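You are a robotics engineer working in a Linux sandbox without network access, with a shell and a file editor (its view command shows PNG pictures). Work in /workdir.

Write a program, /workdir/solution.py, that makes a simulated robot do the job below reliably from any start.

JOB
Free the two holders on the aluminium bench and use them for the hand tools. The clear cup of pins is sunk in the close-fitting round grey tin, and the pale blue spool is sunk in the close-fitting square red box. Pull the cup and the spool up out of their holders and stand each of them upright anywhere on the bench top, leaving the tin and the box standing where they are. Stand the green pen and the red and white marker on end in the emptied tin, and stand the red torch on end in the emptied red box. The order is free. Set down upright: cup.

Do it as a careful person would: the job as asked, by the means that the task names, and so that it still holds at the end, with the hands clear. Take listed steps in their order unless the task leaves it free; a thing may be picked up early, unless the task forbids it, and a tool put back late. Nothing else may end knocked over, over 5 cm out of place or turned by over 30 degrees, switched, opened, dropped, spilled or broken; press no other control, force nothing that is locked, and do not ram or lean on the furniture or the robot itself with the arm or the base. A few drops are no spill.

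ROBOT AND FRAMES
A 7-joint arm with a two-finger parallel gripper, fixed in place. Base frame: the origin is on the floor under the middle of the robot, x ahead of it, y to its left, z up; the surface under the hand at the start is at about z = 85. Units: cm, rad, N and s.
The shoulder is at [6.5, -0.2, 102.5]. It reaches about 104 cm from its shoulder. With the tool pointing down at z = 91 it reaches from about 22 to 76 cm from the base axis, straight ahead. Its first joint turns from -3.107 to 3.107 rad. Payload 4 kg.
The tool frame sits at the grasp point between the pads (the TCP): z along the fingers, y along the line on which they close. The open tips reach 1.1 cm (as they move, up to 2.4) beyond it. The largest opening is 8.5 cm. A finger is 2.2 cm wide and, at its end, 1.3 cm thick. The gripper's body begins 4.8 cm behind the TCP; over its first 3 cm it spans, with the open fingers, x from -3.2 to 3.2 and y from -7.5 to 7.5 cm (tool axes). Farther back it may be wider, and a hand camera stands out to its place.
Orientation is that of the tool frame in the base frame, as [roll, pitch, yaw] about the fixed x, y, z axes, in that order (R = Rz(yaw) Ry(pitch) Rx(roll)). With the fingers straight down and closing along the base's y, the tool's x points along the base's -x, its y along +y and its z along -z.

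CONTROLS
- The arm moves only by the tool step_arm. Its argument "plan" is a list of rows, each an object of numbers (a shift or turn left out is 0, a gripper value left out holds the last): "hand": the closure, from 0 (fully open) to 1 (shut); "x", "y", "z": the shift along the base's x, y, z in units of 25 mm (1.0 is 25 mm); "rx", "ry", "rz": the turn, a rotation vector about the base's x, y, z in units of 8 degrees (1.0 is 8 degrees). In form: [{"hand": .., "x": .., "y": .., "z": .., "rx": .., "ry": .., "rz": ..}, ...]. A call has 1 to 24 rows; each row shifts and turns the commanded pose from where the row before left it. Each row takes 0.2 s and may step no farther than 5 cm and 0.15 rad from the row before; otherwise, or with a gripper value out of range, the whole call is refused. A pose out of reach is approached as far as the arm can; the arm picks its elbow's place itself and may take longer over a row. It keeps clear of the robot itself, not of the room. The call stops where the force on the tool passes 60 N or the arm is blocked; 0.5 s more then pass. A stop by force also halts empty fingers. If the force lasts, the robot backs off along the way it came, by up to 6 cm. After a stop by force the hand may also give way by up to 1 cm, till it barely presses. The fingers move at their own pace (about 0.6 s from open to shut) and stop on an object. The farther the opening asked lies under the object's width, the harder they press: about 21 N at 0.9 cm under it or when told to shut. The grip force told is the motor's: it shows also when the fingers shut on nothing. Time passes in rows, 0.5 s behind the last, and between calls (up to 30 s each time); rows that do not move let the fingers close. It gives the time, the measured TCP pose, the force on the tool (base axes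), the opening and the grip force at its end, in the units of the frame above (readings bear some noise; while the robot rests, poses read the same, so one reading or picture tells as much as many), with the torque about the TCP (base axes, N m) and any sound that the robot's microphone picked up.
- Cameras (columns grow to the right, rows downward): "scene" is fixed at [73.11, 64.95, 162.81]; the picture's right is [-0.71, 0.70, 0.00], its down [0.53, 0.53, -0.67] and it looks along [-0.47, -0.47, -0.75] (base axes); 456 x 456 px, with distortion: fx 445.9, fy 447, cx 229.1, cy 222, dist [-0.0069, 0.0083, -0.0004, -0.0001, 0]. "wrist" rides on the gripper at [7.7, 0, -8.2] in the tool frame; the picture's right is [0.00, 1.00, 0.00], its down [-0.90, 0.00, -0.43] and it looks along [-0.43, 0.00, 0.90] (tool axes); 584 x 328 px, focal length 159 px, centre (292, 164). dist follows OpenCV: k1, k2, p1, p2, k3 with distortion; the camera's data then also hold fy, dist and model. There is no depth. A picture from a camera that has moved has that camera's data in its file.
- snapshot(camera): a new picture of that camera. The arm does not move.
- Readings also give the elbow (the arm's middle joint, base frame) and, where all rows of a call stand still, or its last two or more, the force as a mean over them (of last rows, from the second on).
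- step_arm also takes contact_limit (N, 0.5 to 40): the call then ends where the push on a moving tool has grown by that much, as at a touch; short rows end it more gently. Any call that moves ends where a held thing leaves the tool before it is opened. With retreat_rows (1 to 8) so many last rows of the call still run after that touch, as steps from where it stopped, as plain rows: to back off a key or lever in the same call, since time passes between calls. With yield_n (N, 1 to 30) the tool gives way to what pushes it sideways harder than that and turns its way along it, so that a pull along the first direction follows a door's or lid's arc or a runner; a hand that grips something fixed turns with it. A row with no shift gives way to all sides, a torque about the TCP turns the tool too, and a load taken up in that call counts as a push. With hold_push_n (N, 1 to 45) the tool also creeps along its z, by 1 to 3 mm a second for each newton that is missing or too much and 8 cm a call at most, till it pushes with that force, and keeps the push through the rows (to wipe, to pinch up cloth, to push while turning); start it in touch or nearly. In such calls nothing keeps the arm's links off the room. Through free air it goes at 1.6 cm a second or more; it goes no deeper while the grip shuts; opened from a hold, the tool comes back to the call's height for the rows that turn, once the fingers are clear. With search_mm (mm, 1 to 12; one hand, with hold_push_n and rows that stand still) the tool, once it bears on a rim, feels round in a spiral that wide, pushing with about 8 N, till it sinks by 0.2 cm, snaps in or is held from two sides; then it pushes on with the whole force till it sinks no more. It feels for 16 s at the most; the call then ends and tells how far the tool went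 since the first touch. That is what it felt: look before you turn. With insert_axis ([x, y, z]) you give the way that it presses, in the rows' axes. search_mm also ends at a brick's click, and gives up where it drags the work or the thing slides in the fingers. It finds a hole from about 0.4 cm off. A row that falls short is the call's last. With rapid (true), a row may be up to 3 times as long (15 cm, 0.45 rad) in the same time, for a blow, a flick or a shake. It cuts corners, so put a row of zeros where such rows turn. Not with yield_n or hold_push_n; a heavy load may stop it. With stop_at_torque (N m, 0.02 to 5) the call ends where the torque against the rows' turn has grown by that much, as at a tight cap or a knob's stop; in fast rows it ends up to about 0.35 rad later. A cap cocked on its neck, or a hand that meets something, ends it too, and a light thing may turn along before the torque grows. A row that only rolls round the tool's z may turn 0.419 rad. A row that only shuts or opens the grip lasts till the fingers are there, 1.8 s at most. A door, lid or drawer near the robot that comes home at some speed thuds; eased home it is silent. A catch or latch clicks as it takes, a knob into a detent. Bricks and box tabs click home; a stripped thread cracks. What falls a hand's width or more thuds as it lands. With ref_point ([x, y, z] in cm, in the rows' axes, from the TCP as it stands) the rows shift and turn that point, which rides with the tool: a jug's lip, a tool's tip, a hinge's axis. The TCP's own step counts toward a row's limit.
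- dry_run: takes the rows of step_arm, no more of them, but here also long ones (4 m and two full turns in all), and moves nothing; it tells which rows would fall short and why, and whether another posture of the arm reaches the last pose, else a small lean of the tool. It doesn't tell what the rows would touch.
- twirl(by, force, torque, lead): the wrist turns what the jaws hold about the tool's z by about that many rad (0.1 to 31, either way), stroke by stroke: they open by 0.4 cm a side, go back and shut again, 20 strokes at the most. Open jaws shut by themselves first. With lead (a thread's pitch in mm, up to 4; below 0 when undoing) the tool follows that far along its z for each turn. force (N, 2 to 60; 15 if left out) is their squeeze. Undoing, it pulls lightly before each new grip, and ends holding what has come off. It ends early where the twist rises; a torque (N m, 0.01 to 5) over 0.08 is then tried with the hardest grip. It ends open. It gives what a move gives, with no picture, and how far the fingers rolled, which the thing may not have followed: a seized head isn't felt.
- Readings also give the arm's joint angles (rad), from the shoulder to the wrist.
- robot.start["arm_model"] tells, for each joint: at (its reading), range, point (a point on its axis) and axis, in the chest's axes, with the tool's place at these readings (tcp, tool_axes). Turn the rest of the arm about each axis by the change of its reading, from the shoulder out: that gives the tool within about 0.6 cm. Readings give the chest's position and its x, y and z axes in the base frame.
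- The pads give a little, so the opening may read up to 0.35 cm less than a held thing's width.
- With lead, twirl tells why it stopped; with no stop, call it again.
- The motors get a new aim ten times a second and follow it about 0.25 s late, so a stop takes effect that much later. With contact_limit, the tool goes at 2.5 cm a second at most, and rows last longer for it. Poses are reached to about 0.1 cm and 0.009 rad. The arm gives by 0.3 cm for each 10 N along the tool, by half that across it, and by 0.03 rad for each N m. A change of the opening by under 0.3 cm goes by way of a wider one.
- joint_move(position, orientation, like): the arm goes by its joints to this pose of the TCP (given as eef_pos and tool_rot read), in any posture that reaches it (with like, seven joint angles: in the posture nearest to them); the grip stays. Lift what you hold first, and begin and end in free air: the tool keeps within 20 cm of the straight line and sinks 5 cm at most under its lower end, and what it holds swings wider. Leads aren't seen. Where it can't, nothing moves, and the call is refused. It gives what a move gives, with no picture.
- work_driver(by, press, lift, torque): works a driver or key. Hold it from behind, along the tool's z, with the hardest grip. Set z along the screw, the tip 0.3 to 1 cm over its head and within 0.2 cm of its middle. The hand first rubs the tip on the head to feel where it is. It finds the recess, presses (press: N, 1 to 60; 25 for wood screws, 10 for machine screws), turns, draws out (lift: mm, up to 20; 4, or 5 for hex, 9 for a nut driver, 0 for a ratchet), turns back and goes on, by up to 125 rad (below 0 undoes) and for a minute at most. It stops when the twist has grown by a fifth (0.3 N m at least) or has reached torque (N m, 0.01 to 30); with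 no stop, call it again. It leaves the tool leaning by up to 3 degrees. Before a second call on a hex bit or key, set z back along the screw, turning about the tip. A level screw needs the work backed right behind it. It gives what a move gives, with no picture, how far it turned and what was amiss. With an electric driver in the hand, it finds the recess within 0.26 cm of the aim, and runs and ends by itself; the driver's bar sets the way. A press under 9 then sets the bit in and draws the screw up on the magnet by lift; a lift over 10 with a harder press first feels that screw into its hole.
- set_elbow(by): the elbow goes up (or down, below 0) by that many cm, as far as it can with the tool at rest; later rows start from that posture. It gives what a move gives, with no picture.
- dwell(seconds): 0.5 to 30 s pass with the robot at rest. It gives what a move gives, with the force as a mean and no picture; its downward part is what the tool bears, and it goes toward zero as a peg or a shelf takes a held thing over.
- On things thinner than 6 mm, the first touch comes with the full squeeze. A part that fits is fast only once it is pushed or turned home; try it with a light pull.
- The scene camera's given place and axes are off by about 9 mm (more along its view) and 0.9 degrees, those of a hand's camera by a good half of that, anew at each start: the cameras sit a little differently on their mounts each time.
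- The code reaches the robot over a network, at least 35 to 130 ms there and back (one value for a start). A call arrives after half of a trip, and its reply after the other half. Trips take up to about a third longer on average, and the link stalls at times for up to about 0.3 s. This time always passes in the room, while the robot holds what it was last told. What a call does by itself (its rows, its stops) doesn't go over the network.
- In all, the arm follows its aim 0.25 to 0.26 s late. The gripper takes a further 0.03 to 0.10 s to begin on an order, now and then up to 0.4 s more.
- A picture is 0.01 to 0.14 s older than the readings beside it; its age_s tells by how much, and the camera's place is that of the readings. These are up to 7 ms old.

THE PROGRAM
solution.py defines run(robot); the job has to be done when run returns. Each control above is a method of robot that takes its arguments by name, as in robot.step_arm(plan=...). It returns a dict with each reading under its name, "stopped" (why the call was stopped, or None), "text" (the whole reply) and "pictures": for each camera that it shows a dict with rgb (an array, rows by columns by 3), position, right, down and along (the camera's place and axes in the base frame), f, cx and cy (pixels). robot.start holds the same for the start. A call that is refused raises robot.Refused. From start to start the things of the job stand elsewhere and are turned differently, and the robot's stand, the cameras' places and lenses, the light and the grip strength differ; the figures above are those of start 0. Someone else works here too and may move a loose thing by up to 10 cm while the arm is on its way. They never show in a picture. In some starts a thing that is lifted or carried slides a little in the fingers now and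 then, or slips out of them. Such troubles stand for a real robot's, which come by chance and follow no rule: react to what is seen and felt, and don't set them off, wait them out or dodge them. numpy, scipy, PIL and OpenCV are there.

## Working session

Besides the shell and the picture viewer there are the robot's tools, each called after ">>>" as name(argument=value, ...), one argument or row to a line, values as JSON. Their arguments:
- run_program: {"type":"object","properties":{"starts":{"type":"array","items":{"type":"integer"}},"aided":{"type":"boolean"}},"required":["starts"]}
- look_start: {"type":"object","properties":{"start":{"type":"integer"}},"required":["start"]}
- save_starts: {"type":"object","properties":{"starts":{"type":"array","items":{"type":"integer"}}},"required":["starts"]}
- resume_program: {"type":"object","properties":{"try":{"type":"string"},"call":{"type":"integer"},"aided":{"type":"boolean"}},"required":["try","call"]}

Start 0 reads:
t: 0.0
eef_pos: [17.41, 33.34, 116.95]
tool_rot: [3.141, 0.0, -3.142]
force: [-0.8, 0.3, 0.3]
torque: [0.0, 0.01, 0.01]
width: 8.53
finger_force: 0.1
joint angles: [1.239, 0.096, 0.002, 1.361, 0.0, 1.684, 1.906]
elbow: [7.65, 3.61, 144.69]
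chest position: [-0.0, 0.01, 102.49]
chest axes: [[1.0, 0.0004, 0.0], [-0.0004, 1.0, 0.0], [0.0, 0.0, 1.0]]
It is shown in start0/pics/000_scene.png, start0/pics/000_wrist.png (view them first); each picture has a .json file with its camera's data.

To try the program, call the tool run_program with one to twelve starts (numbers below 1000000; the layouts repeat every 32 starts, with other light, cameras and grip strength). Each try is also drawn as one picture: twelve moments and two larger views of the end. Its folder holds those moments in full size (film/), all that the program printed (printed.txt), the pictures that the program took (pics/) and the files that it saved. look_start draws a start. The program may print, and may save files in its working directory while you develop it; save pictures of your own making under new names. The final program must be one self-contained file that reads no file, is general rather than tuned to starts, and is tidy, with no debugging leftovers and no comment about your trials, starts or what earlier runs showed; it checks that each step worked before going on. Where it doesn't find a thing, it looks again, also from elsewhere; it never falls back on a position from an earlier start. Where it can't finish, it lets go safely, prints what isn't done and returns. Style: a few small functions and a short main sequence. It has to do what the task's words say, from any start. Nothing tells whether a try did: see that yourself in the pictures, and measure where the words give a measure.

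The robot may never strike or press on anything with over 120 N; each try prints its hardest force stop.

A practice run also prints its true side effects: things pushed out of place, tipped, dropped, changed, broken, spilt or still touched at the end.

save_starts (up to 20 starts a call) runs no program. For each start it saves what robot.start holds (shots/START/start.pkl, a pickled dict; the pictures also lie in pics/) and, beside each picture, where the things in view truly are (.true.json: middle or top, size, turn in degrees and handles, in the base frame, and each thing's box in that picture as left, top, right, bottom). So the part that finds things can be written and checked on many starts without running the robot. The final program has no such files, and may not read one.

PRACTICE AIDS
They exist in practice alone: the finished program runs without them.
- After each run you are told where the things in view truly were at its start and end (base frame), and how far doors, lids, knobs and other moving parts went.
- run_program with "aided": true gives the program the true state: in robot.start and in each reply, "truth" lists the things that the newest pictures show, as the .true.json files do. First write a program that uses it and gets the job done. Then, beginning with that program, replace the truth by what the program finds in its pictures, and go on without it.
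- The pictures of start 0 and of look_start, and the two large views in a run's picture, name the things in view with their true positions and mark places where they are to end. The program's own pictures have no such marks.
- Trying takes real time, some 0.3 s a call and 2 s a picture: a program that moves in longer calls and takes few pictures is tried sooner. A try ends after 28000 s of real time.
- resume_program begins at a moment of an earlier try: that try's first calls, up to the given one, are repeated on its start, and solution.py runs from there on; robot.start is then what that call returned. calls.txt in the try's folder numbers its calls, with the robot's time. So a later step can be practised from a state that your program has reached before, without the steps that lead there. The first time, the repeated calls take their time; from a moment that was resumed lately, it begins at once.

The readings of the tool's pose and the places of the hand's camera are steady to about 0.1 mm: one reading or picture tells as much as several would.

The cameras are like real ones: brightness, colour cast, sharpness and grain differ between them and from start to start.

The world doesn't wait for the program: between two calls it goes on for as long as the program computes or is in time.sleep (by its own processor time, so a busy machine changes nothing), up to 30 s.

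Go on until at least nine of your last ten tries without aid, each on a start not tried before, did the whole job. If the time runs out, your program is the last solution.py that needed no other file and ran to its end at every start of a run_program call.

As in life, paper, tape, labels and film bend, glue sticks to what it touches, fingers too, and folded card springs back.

```bash
cd /workdir; ls -laR . | head -50; cat start0/pics/*.json; nproc; python3 -c "import cv2, scipy, numpy; print(cv2.__version__, scipy.__version__, numpy.__version__)"
```

```text
.:
total 16
drwxr-xr-x  4 agent agent 4096 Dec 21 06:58 .
drwxr-xr-x 22 root  root  4096 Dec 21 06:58 ..
drwxr-xr-x  2 agent agent 4096 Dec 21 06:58 pics
drwxr-xr-x  3 agent agent 4096 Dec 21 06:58 start0

./pics:
total 8
drwxr-xr-x 2 agent agent 4096 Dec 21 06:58 .
drwxr-xr-x 4 agent agent 4096 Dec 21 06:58 ..

./start0:
total 12
drwxr-xr-x 3 agent agent 4096 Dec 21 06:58 .
drwxr-xr-x 4 agent agent 4096 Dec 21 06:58 ..
drwxr-xr-x 2 agent agent 4096 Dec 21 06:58 pics

./start0/pics:
total 560
drwxr-xr-x 2 agent agent   4096 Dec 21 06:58 .
drwxr-xr-x 3 agent agent   4096 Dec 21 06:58 ..
-rw-r--r-- 1 agent agent    275 Jan  1  1970 000_scene.json
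-rw-r--r-- 1 agent agent 257293 Jan  1  1970 000_scene.png
-rw-r--r-- 1 agent agent    193 Jan  1  1970 000_wrist.json
-rw-r--r-- 1 agent agent 298103 Jan  1  1970 000_wrist.png
{"position": [73.11, 64.95, 162.81], "right": [-0.7094, 0.7048, 0.0], "down": [0.526, 0.5294, -0.6656], "along": [-0.4692, -0.4722, -0.7463], "f": 445.9, "cx": 229.1, "cy": 222.0, "fy": 447.0, "dist": [-0.0069, 0.0083, -0.0004, -0.0001, 0], "model": "radial", "age_s": 0.097}{"position": [9.8, 33.39, 125.06], "right": [-0.0001, 1.0, -0.0008], "down": [0.9024, 0.0005, 0.4308], "along": [0.4308, -0.0006, -0.9024], "f": 159.0, "cx": 292.0, "cy": 164.0, "age_s": 0.037}2
4.12.0 1.16.1 2.3.5
```

View /workdir/start0/pics/000_scene.png

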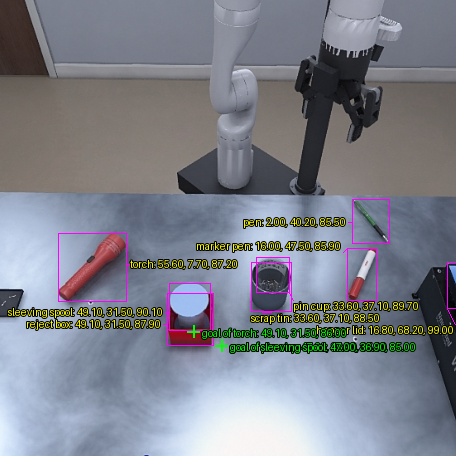

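View /workdir/start0/pics/000_wrist.png

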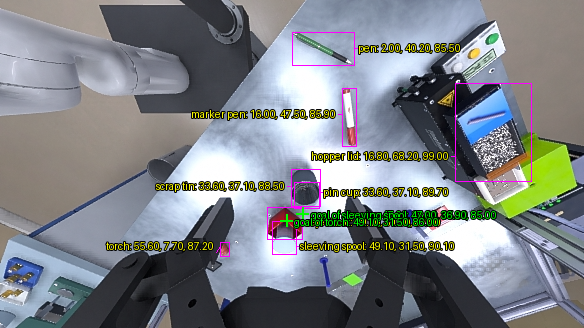

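>>> save_starts(
  starts=[0,1,2,3,4,5,6,7,8,9,10,11,12,13,14,15,16,17,18,19],
)

```text
shots/0: start.pkl, pics/000_scene.true.json, pics/000_wrist.true.json
shots/1: start.pkl, pics/000_scene.true.json, pics/000_wrist.true.json
shots/2: start.pkl, pics/000_scene.true.json, pics/000_wrist.true.json
shots/3: start.pkl, pics/000_scene.true.json, pics/000_wrist.true.json
shots/4: start.pkl, pics/000_scene.true.json, pics/000_wrist.true.json
shots/5: start.pkl, pics/000_scene.true.json, pics/000_wrist.true.json
shots/6: start.pkl, pics/000_scene.true.json, pics/000_wrist.true.json
shots/7: start.pkl, pics/000_scene.true.json, pics/000_wrist.true.json
shots/8: start.pkl, pics/000_scene.true.json, pics/000_wrist.true.json
shots/9: start.pkl, pics/000_scene.true.json, pics/000_wrist.true.json
shots/10: start.pkl, pics/000_scene.true.json, pics/000_wrist.true.json
shots/11: start.pkl, pics/000_scene.true.json, pics/000_wrist.true.json
shots/12: start.pkl, pics/000_scene.true.json, pics/000_wrist.true.json
shots/13: start.pkl, pics/000_scene.true.json, pics/000_wrist.true.json
shots/14: start.pkl, pics/000_scene.true.json, pics/000_wrist.true.json
shots/15: start.pkl, pics/000_scene.true.json, pics/000_wrist.true.json
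shots/16: start.pkl, pics/000_scene.true.json, pics/000_wrist.true.json
shots/17: start.pkl, pics/000_scene.true.json, pics/000_wrist.true.json
shots/18: start.pkl, pics/000_scene.true.json, pics/000_wrist.true.json
shots/19: start.pkl, pics/000_scene.true.json, pics/000_wrist.true.json
```

>>> look_start(
  start=1,
)

```text
t: 0.0
eef_pos: [26.23, 26.96, 114.8]
tool_rot: [-3.142, 0.0, 3.141]
force: [0.8, 0.6, 0.5]
torque: [0.01, -0.01, 0.0]
width: 8.54
finger_force: 0.0
joint angles: [0.922, 0.054, 0.0, 1.477, 0.0, 1.611, 2.22]
elbow: [7.57, 1.32, 144.68]
chest position: [0.02, -0.0, 102.49]
chest axes: [[1.0, 0.0004, 0.0], [-0.0004, 1.0, 0.0], [0.0, 0.0, 1.0]]
pictures: runs/002_start1/pics/000_scene.png, runs/002_start1/pics/000_wrist.png
```

>>> save_starts(
  starts=[20,21,22,23,24,25,26,27,28,29,30,31,32,33,34,35,36,37,38,39],
)

```text
shots/20: start.pkl, pics/000_scene.true.json, pics/000_wrist.true.json
shots/21: start.pkl, pics/000_scene.true.json, pics/000_wrist.true.json
shots/22: start.pkl, pics/000_scene.true.json, pics/000_wrist.true.json
shots/23: start.pkl, pics/000_scene.true.json, pics/000_wrist.true.json
shots/24: start.pkl, pics/000_scene.true.json, pics/000_wrist.true.json
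shots/25: start.pkl, pics/000_scene.true.json, pics/000_wrist.true.json
shots/26: start.pkl, pics/000_scene.true.json, pics/000_wrist.true.json
shots/27: start.pkl, pics/000_scene.true.json, pics/000_wrist.true.json
shots/28: start.pkl, pics/000_scene.true.json, pics/000_wrist.true.json
shots/29: start.pkl, pics/000_scene.true.json, pics/000_wrist.true.json
shots/30: start.pkl, pics/000_scene.true.json, pics/000_wrist.true.json
shots/31: start.pkl, pics/000_scene.true.json, pics/000_wrist.true.json
shots/32: start.pkl, pics/000_scene.true.json, pics/000_wrist.true.json
shots/33: start.pkl, pics/000_scene.true.json, pics/000_wrist.true.json
shots/34: start.pkl, pics/000_scene.true.json, pics/000_wrist.true.json
shots/35: start.pkl, pics/000_scene.true.json, pics/000_wrist.true.json
shots/36: start.pkl, pics/000_scene.true.json, pics/000_wrist.true.json
shots/37: start.pkl, pics/000_scene.true.json, pics/000_wrist.true.json
shots/38: start.pkl, pics/000_scene.true.json, pics/000_wrist.true.json
shots/39: start.pkl, pics/000_scene.true.json, pics/000_wrist.true.json
```

```bash
cd /workdir; ls shots/0 shots/0/pics; cat shots/0/pics/000_scene.true.json; echo; cat shots/0/pics/000_wrist.true.json; python3 -c "
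import pickle
s=pickle.load(open('shots/0/start.pkl','rb'))
for k,v in s.items():
    if k=='pictures':
        for c,p in v.items(): print(c,{a:(b if a!='rgb' else b.shape) for a,b in p.items()})
    else: print(k,repr(v))
"
```

```text
shots/0:
pics
start.pkl

shots/0/pics:
000_scene.json
000_scene.png
000_scene.true.json
000_wrist.json
000_wrist.png
000_wrist.true.json
{"time_s": 0.0, "things": [{"name": "pin cup", "centre": [33.6, 37.1, 89.7], "size": [6.2, 6.0, 8.5], "yaw": -45.0, "tilt": 0, "foot_top_z": [85.4, 93.9], "box": [256, 257, 289, 292]}, {"name": "aluminium bench top", "top": [47.0, 36.9, 85.0], "size": [120.7, 75.7], "yaw": -45.0}, {"name": "sleeving spool", "centre": [49.1, 31.5, 90.1], "size": [6.8, 6.8, 9.5], "yaw": -45.0, "tilt": 0, "foot_top_z": [85.4, 94.9], "box": [169, 283, 210, 330]}, {"name": "marker pen", "centre": [16.0, 47.5, 85.9], "size": [13.5, 2.0, 1.8], "yaw": 16.0, "tilt": 0, "foot_top_z": [85.0, 86.8], "box": [347, 248, 376, 300]}, {"name": "scrap tin", "centre": [33.6, 37.1, 88.5], "size": [7.6, 7.4, 7.0], "yaw": -45.0, "tilt": 0, "foot_top_z": [85.0, 92.0], "box": [251, 262, 291, 311]}, {"name": "pen", "centre": [2.0, 40.2, 85.5], "size": [14.2, 1.2, 1.0], "yaw": 68.0, "tilt": 0, "foot_top_z": [85.0, 86.0], "box": [352, 199, 389, 243]}, {"name": "torch", "centre": [55.6, 7.7, 87.2], "size": [16.7, 4.4, 4.4], "yaw": -169.0, "tilt": 0, "foot_top_z": [85.0, 89.4], "handles": [[57.8, 8.2, 86.8]], "box": [58, 233, 126, 301]}, {"name": "reject box", "centre": [49.1, 31.5, 87.9], "size": [7.8, 7.8, 5.7], "yaw": -45.0, "tilt": 0, "foot_top_z": [85.0, 90.7], "box": [167, 293, 213, 345]}, {"name": "hopper lid", "centre": [16.8, 68.2, 99.0], "handles": [[10.8, 62.2, 99.0]], "moves": "turns", "axis": [-0.71, 0.71, 0.0], "pivot": [22.9, 74.3, 99.0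], "now": -0.0, "shut_open": [0.0, 112.0], "box": [447, 262, 464, 308]}]}
{"time_s": 0.0, "things": [{"name": "pin cup", "centre": [33.6, 37.1, 89.7], "size": [6.2, 6.0, 8.5], "yaw": -45.0, "tilt": 0, "foot_top_z": [85.4, 93.9], "box": [294, 182, 319, 208]}, {"name": "aluminium bench top", "top": [47.0, 36.9, 85.0], "size": [120.7, 75.7], "yaw": -45.0}, {"name": "sleeving spool", "centre": [49.1, 31.5, 90.1], "size": [6.8, 6.8, 9.5], "yaw": -45.0, "tilt": 0, "foot_top_z": [85.4, 94.9], "box": [272, 221, 296, 254]}, {"name": "marker pen", "centre": [16.0, 47.5, 85.9], "size": [13.5, 2.0, 1.8], "yaw": 16.0, "tilt": 0, "foot_top_z": [85.0, 86.8], "box": [342, 88, 356, 146]}, {"name": "scrap tin", "centre": [33.6, 37.1, 88.5], "size": [7.6, 7.4, 7.0], "yaw": -45.0, "tilt": 0, "foot_top_z": [85.0, 92.0], "box": [291, 169, 320, 206]}, {"name": "pen", "centre": [2.0, 40.2, 85.5], "size": [14.2, 1.2, 1.0], "yaw": 68.0, "tilt": 0, "foot_top_z": [85.0, 86.0], "box": [292, 32, 354, 65]}, {"name": "torch", "centre": [55.6, 7.7, 87.2], "size": [16.7, 4.4, 4.4], "yaw": -169.0, "tilt": 0, "foot_top_z": [85.0, 89.4], "handles": [[57.8, 8.2, 86.8]], "box": [220, 242, 229, 256]}, {"name": "reject box", "centre": [49.1, 31.5, 87.9], "size": [7.8, 7.8, 5.7], "yaw": -45.0, "tilt": 0, "foot_top_z": [85.0, 90.7], "box": [267, 207, 302, 239]}, {"name": "hopper lid", "centre": [16.8, 68.2, 99.0], "handles": [[10.8, 62.2, 99.0]], "moves": "turns", "axis": [-0.71, 0.71, 0.0], "pivot": [22.9, 74.3, 99.0], "now": -0.0, "shut_open": [0.0, 112.0], "box": [455, 83, 531, 181]}]}stopped None
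text 't: 0.0\neef_pos: [17.41, 33.34, 116.95]\ntool_rot: [3.141, 0.0, -3.142]\nforce: [-0.8, 0.3, 0.3]\ntorque: [0.0, 0.01, 0.01]\nwidth: 8.53\nfinger_force: 0.1\njoint angles: [1.239, 0.096, 0.002, 1.361, 0.0, 1.684, 1.906]\nelbow: [7.65, 3.61, 144.69]\nchest position: [-0.0, 0.01, 102.49]\nchest axes: [[1.0, 0.0004, 0.0], [-0.0004, 1.0, 0.0], [0.0, 0.0, 1.0]]'
t 0.0
eef_pos [17.41, 33.34, 116.95]
tool_rot [3.141, 0.0, -3.142]
force [-0.8, 0.3, 0.3]
torque [0.0, 0.01, 0.01]
width 8.53
finger_force 0.1
joint angles [1.239, 0.096, 0.002, 1.361, 0.0, 1.684, 1.906]
elbow [7.65, 3.61, 144.69]
chest position [-0.0, 0.01, 102.49]
chest axes [[1.0, 0.0004, 0.0], [-0.0004, 1.0, 0.0], [0.0, 0.0, 1.0]]
scene {'position': array([ 73.11,  64.95, 162.81]), 'right': array([-0.7094,  0.7048,  0.    ]), 'down': array([ 0.526 ,  0.5294, -0.6656]), 'along': array([-0.4692, -0.4722, -0.7463]), 'f': 445.9, 'cx': 229.1, 'cy': 222.0, 'fy': 447.0, 'dist': array([-0.0069,  0.0083, -0.0004, -0.0001,  0.    ]), 'model': 'radial', 'age_s': 0.097, 'rgb': (456, 456, 3)}
wrist {'position': array([  9.8 ,  33.39, 125.06]), 'right': array([-1.e-04,  1.e+00, -8.e-04]), 'down': array([9.024e-01, 5.000e-04, 4.308e-01]), 'along': array([ 4.308e-01, -6.000e-04, -9.024e-01]), 'f': 159.0, 'cx': 292.0, 'cy': 164.0, 'age_s': 0.037, 'rgb': (328, 584, 3)}
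arm_model {'at': [1.23849, 0.09547, 0.00227, 1.36205, -0.00035, 1.68424, 1.90573], 'range': [[-3.05433, 3.05433], [-2.19911, 2.19911], [-3.05433, 3.05433], [0.03491, 2.53073], [-3.05433, 3.05433], [-2.04204, 2.04204], [-3.05433, 3.05433]], 'point': [[6.0, 0.0, -12.84], [6.51, -0.18, 0.0], [7.76, 1.51, 20.94], [7.82, 3.62, 41.88], [14.02, 23.39, 44.24], [17.46, 33.33, 45.44], [17.44, 33.34, 28.7]], 'axis': [[0.0, 0.0, 1.0], [-0.9453, 0.3263, 0.0], [-0.0311, -0.0901, -0.9955], [-0.9445, 0.3285, -0.0002], [-0.3264, -0.9385, -0.1131], [-0.9445, 0.3285, 0.0001], [0.0001, 0.0001, 1.0]], 'slides': [False, False, False, False, False, False, False], 'tcp': [17.44, 33.34, 14.49], 'tool_axes': [[-1.0, -0.0003, 0.0001], [-0.0003, 1.0, -0.0001], [-0.0001, -0.0001, -1.0]]}
```

```bash
cd /workdir; cat > mont.py <<'E'
import pickle, numpy as np, cv2, json
def load(i): return pickle.load(open(f'shots/{i}/start.pkl','rb'))
for k in range(4):
    ims=[load(i)['pictures']['scene']['rgb'].copy() for i in range(k*8,k*8+8)]
    for j,im in enumerate(ims): cv2.putText(im,str(k*8+j),(5,25),0,0.8,(255,255,0),2)
    m=np.vstack([np.hstack(ims[:4]),np.hstack(ims[4:])])
    cv2.imwrite(f'pics/m_scene{k}.png',m[:,:,::-1])
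    ims=[load(i)['pictures']['wrist']['rgb'].copy() for i in range(k*8,k*8+9)]
    for j,im in enumerate(ims): cv2.putText(im,str(k*8+j),(5,25),0,0.8,(255,255,0),2)
    m=np.vstack([np.hstack(ims[:3]),np.hstack(ims[3:6]),np.hstack(ims[6:9])])
    cv2.imwrite(f'pics/m_wrist{k}.png',m[:,:,::-1])
for i in range(40):
    s=load(i)
    T={}
    for c in ('scene','wrist'):
        for t in json.load(open(f'shots/{i}/pics/000_{c}.true.json'))['things']: T[t['name']]=t
    print(i,s['eef_pos'],s['tool_rot'],s['pictures']['scene']['position'],s['pictures']['scene']['f'],s['pictures']['scene']['rgb'].shape,s['pictures']['wrist']['f'], s['chest position'])
    for n,t in sorted(T.items()): print('    ',n,t.get('centre',t.get('top')),t.get('size'),t.get('yaw'),t.get('foot_top_z'))
E
python3 mont.py > truth.txt; head -120 truth.txt
```

```text
0 [17.41, 33.34, 116.95] [3.141, 0.0, -3.142] [ 73.11  64.95 162.81] 445.9 (456, 456, 3) 159.0 [-0.0, 0.01, 102.49]
     aluminium bench top [47.0, 36.9, 85.0] [120.7, 75.7] -45.0 None
     hopper lid [16.8, 68.2, 99.0] None None None
     marker pen [16.0, 47.5, 85.9] [13.5, 2.0, 1.8] 16.0 [85.0, 86.8]
     pen [2.0, 40.2, 85.5] [14.2, 1.2, 1.0] 68.0 [85.0, 86.0]
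     pin cup [33.6, 37.1, 89.7] [6.2, 6.0, 8.5] -45.0 [85.4, 93.9]
     reject box [49.1, 31.5, 87.9] [7.8, 7.8, 5.7] -45.0 [85.0, 90.7]
     scrap tin [33.6, 37.1, 88.5] [7.6, 7.4, 7.0] -45.0 [85.0, 92.0]
     sleeving spool [49.1, 31.5, 90.1] [6.8, 6.8, 9.5] -45.0 [85.4, 94.9]
     torch [55.6, 7.7, 87.2] [16.7, 4.4, 4.4] -169.0 [85.0, 89.4]
1 [26.23, 26.96, 114.8] [-3.142, 0.0, 3.141] [ 88.92 -17.02 196.02] 615.6 (456, 456, 3) 159.0 [0.02, -0.0, 102.49]
     aluminium bench top [43.5, 40.5, 85.0] [120.7, 75.7] -45.0 None
     marker pen [45.9, 45.5, 85.9] [13.5, 2.0, 1.8] -3.0 [85.0, 86.8]
     pen [13.9, 38.7, 85.5] [14.2, 1.2, 1.0] -28.0 [85.0, 86.0]
     pin cup [35.2, 21.1, 89.7] [6.2, 6.0, 8.5] -45.0 [85.4, 93.9]
     reject box [50.8, 15.4, 87.9] [7.8, 7.8, 5.7] -45.0 [85.0, 90.7]
     scrap tin [35.2, 21.1, 88.5] [7.6, 7.4, 7.0] -45.0 [85.0, 92.0]
     sleeving spool [50.8, 15.4, 90.1] [6.8, 6.8, 9.5] -45.0 [85.4, 94.9]
     torch [30.2, 9.7, 87.2] [16.7, 4.4, 4.4] -65.0 [85.0, 89.4]
2 [14.27, 34.82, 118.83] [3.142, 0.0, 3.142] [ 80.13  18.22 168.49] 519.2 (456, 456, 3) 159.0 [-0.0, -0.02, 102.49]
     aluminium bench top [40.0, 44.0, 85.0] [120.7, 75.7] -45.0 None
     marker pen [42.0, 61.0, 85.9] [13.5, 2.0, 1.8] 47.0 [85.0, 86.8]
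     pen [2.1, 46.3, 85.5] [14.2, 1.2, 1.0] 43.0 [85.0, 86.0]
     pin cup [33.7, 37.1, 89.7] [6.2, 6.0, 8.5] -45.0 [85.4, 93.9]
     reject box [49.2, 31.4, 87.9] [7.8, 7.8, 5.7] -45.0 [85.0, 90.7]
     scrap tin [33.7, 37.1, 88.5] [7.6, 7.4, 7.0] -45.0 [85.0, 92.0]
     sleeving spool [49.2, 31.4, 90.1] [6.8, 6.8, 9.5] -45.0 [85.4, 94.9]
     torch [26.4, 19.4, 87.2] [16.7, 4.4, 4.4] 113.0 [85.0, 89.4]
3 [2.46, 37.55, 113.41] [3.141, 0.0, 3.141] [ 63.03 -21.22 150.5 ] 475.8 (456, 456, 3) 159.0 [-0.0, 0.0, 102.47]
     backlight button [5.4, 73.8, 88.4] None None None
     hopper lid [16.8, 75.2, 99.0] None None None
     marker pen [21.2, 37.5, 85.9] [13.5, 2.0, 1.8] -159.0 [85.0, 86.8]
     pen [3.5, 49.6, 85.5] [14.2, 1.2, 1.0] 62.0 [85.0, 86.0]
     pin cup [36.8, 41.0, 89.7] [6.2, 6.0, 8.5] -45.0 [85.4, 93.9]
     reject box [52.3, 35.4, 87.9] [7.8, 7.8, 5.7] -45.0 [85.0, 90.7]
     scrap tin [36.8, 41.0, 88.5] [7.6, 7.4, 7.0] -45.0 [85.0, 92.0]
     sleeving spool [52.3, 35.4, 90.1] [6.8, 6.8, 9.5] -45.0 [85.4, 94.9]
     torch [36.6, 20.0, 87.2] [16.7, 4.4, 4.4] 79.0 [85.0, 89.4]
4 [19.39, 32.22, 114.14] [3.142, 0.0, -3.142] [ 83.   -18.21 174.71] 438.3 (456, 456, 3) 159.0 [0.02, 0.0, 102.49]
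     aluminium bench top [47.0, 36.9, 85.0] [120.7, 75.7] -45.0 None
     hopper lid [16.8, 68.2, 99.0] None None None
     marker pen [32.6, 64.9, 85.9] [13.5, 2.0, 1.8] -85.0 [85.0, 86.8]
     pen [14.1, 44.7, 85.5] [14.2, 1.2, 1.0] -44.0 [85.0, 86.0]
     pin cup [48.5, 27.3, 89.7] [6.2, 6.0, 8.5] -45.0 [85.4, 93.9]
     reject box [64.1, 21.7, 87.9] [7.8, 7.8, 5.7] -45.0 [85.0, 90.7]
     scrap tin [48.5, 27.3, 88.5] [7.6, 7.4, 7.0] -45.0 [85.0, 92.0]
     sleeving spool [64.1, 21.7, 90.1] [6.8, 6.8, 9.5] -45.0 [85.4, 94.9]
     torch [61.7, 0.7, 87.2] [16.7, 4.4, 4.4] -31.0 [85.0, 89.4]
5 [42.18, 18.31, 111.11] [-3.141, 0.0, -3.141] [ 97.99 -36.25 152.25] 499.5 (456, 456, 3) 159.0 [-0.01, 0.01, 102.49]
     aluminium bench top [47.0, 44.0, 85.0] [120.7, 75.7] -45.0 None
     marker pen [51.1, 48.5, 85.9] [13.5, 2.0, 1.8] 57.0 [85.0, 86.8]
     pen [39.2, 35.5, 85.5] [14.2, 1.2, 1.0] 157.0 [85.0, 86.0]
     pin cup [50.5, 27.3, 89.7] [6.2, 6.0, 8.5] -45.0 [85.4, 93.9]
     pressed parts dish [72.5, 8.9, 85.4] [6.0, 6.0, 0.8] -45.0 [85.0, 85.8]
     reject box [66.0, 21.7, 87.9] [7.8, 7.8, 5.7] -45.0 [85.0, 90.7]
     scrap tin [50.5, 27.3, 88.5] [7.6, 7.4, 7.0] -45.0 [85.0, 92.0]
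     sleeving spool [66.0, 21.7, 90.1] [6.8, 6.8, 9.5] -45.0 [85.4, 94.9]
     torch [63.9, -13.8, 87.2] [16.7, 4.4, 4.4] -156.0 [85.0, 89.4]
6 [31.0, 21.3, 119.95] [3.142, 0.0, -3.142] [ 54.33 -34.5  156.94] 455.0 (456, 456, 3) 159.0 [-0.01, 0.01, 102.47]
     aluminium bench top [47.0, 44.0, 85.0] [120.7, 75.7] -45.0 None
     marker pen [35.3, 59.4, 85.9] [13.5, 2.0, 1.8] 161.0 [85.0, 86.8]
     pen [17.2, 32.3, 85.5] [14.2, 1.2, 1.0] 86.0 [85.0, 86.0]
     pin cup [41.6, 27.5, 89.7] [6.2, 6.0, 8.5] -45.0 [85.4, 93.9]
     reject box [57.1, 21.8, 87.9] [7.8, 7.8, 5.7] -45.0 [85.0, 90.7]
     scrap tin [41.6, 27.5, 88.5] [7.6, 7.4, 7.0] -45.0 [85.0, 92.0]
     sleeving spool [57.1, 21.8, 90.1] [6.8, 6.8, 9.5] -45.0 [85.4, 94.9]
     torch [46.9, 14.5, 87.2] [16.7, 4.4, 4.4] 176.0 [85.0, 89.4]
7 [25.07, 28.08, 121.07] [3.14, 0.002, 3.141] [100.03 -27.92 176.24] 615.6 (456, 456, 3) 159.0 [0.0, 0.01, 102.5]
     aluminium bench top [50.5, 40.5, 85.0] [120.7, 75.7] -45.0 None
     marker pen [47.8, 55.5, 85.9] [13.5, 2.0, 1.8] -177.0 [85.0, 86.8]
     pen [29.3, 44.4, 85.5] [14.2, 1.2, 1.0] -97.0 [85.0, 86.0]
     pin cup [42.4, 35.4, 89.7] [6.2, 6.0, 8.5] -45.0 [85.4, 93.9]
     reject box [58.0, 29.7, 87.9] [7.8, 7.8, 5.7] -45.0 [85.0, 90.7]
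     scrap tin [42.4, 35.4, 88.5] [7.6, 7.4, 7.0] -45.0 [85.0, 92.0]
     sleeving spool [58.0, 29.7, 90.1] [6.8, 6.8, 9.5] -45.0 [85.4, 94.9]
     torch [31.0, 14.9, 87.2] [16.7, 4.4, 4.4] 13.0 [84.9, 89.4]
8 [20.81, 31.34, 111.1] [3.141, 0.0, 3.142] [-18.7   76.67 147.14] 474.4 (456, 456, 3) 159.0 [-0.01, -0.0, 102.49]
     aluminium bench top [47.0, 44.0, 85.0] [120.7, 75.7] -45.0 None
     marker pen [25.7, 37.0, 85.9] [13.5, 2.0, 1.8] -138.0 [85.0, 86.8]
     pen [16.5, 52.7, 85.5] [14.2, 1.2, 1.0] -135.0 [85.0, 86.0]
     pin cup [52.4, 38.3, 89.7] [6.2, 6.0, 8.5] -45.0 [85.4, 93.9]
     reject box [67.9, 32.6, 87.9] [7.8, 7.8, 5.7] -45.0 [85.0, 90.7]
     scrap tin [52.4, 38.3, 88.5] [7.6, 7.4, 7.0] -45.0 [85.0, 92.0]
     sleeving spool [67.9, 32.6, 90.1] [6.8, 6.8, 9.5] -45.0 [85.4, 94.9]
     torch [61.9, 16.4, 87.2] [16.7, 4.4, 4.4] 20.0 [85.0, 89.4]
9 [45.69, 5.19, 111.1] [3.142, 0.0, 3.141] [ 29.83  87.32 164.44] 492.3 (456, 456, 3) 159.0 [0.0, -0.0, 102.47]
     aluminium bench top [47.0, 44.0, 85.0] [120.7, 75.7] -45.0 None
     marker pen [44.9, 60.6, 85.9] [13.5, 2.0, 1.8] 120.0 [85.0, 86.8]
     pen [25.7, 30.5, 85.5] [14.2, 1.2, 1.0] 82.0 [85.0, 86.0]
     pin cup [42.4, 35.4, 89.7] [6.2, 6.0, 8.5] -45.0 [85.4, 93.9]
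     pressed parts dish [72.5, 8.9, 85.4] [6.0, 6.0, 0.8] -45.0 [85.0, 85.8]
     reject box [58.0, 29.7, 87.9] [7.8, 7.8, 5.7] -45.0 [85.0, 90.7]
     scrap tin [42.4, 35.4, 88.5] [7.6, 7.4, 7.0] -45.0 [85.0, 92.0]
     sleeving spool [58.0, 29.7, 90.1] [6.8, 6.8, 9.5] -45.0 [85.4, 94.9]
     torch [62.7, -5.1, 87.2] [16.7, 4.4, 4.4] 8.0 [85.0, 89.4]
10 [12.16, 35.6, 111.1] [-3.141, 0.0, 3.141] [ 75.8  -15.23 163.79] 544.7 (456, 456, 3) 159.0 [-0.03, 0.01, 102.49]
     aluminium bench top [47.0, 44.0, 85.0] [120.7, 75.7] -45.0 None
     backlight button [5.4, 73.8, 88.4] None None None
     hopper lid [16.8, 75.2, 99.0] None None None
     marker pen [32.9, 51.8, 85.9] [13.5, 2.0, 1.8] -142.0 [85.0, 86.8]
     pen [14.7, 34.1, 85.5] [14.2, 1.2, 1.0] -56.0 [85.0, 86.0]
     pin cup [38.2, 24.1, 89.7] [6.2, 6.0, 8.5] -45.0 [85.4, 93.9]
     reject box [53.7, 18.4, 87.9] [7.8, 7.8, 5.7] -45.0 [85.0, 90.7]
     scrap tin [38.2, 24.1, 88.5] [7.6, 7.4, 7.0] -45.0 [85.0, 92.0]
     sleeving spool [53.7, 18.4, 90.1] [6.8, 6.8, 9.5] -45.0 [85.4, 94.9]
     torch [43.8, 5.0, 87.2] [16.7, 4.4, 4.4] 90.0 [85.0, 89.4]
11 [37.28, 5.24, 116.01] [-3.142, 0.0, 3.141] [  5.11  64.54 172.77] 458.8 (456, 456, 3) 159.0 [-0.01, -0.01, 102.5]
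     aluminium bench top [43.5, 40.5, 85.0] [120.7, 75.7] -45.0 None
     marker pen [36.7, 56.9, 85.9] [13.5, 2.0, 1.8] 1.0 [85.0, 86.8]
     pen [24.6, 18.0, 85.5] [14.2, 1.2, 1.0] 40.0 [85.0, 86.0]
     pin cup [40.2, 30.5, 89.7] [6.2, 6.0, 8.5] -45.0 [85.4, 93.9]
     pressed parts dish [68.9, 5.3, 85.4] [6.0, 6.0, 0.8] -45.0 [85.0, 85.8]
     reject box [55.8, 24.8, 87.9] [7.8, 7.8, 5.7] -45.0 [85.0, 90.7]
     scrap tin [40.2, 30.5, 88.5] [7.6, 7.4, 7.0] -45.0 [85.0, 92.0]
     sleeving spool [55.8, 24.8, 90.1] [6.8, 6.8, 9.5] -45.0 [85.4, 94.9]
     torch [43.4, -0.7, 87.2] [16.7, 4.4, 4.4] -141.0 [85.0, 89.4]
12 [35.69, 12.01, 119.76] [3.141, 0.002, -3.142] [ 95.42  -9.76 173.12] 409.0 (456, 456, 3) 159.0 [-0.02, 0.0, 102.5]
     aluminium bench top [54.1, 44.0, 85.0] [120.7, 75.7] -45.0 None
     marker pen [32.3, 42.9, 85.9] [13.5, 2.0, 1.8] 61.0 [85.0, 86.8]
     pen [42.1, 20.9, 85.5] [14.2, 1.2, 1.0] -67.0 [85.0, 86.0]
```

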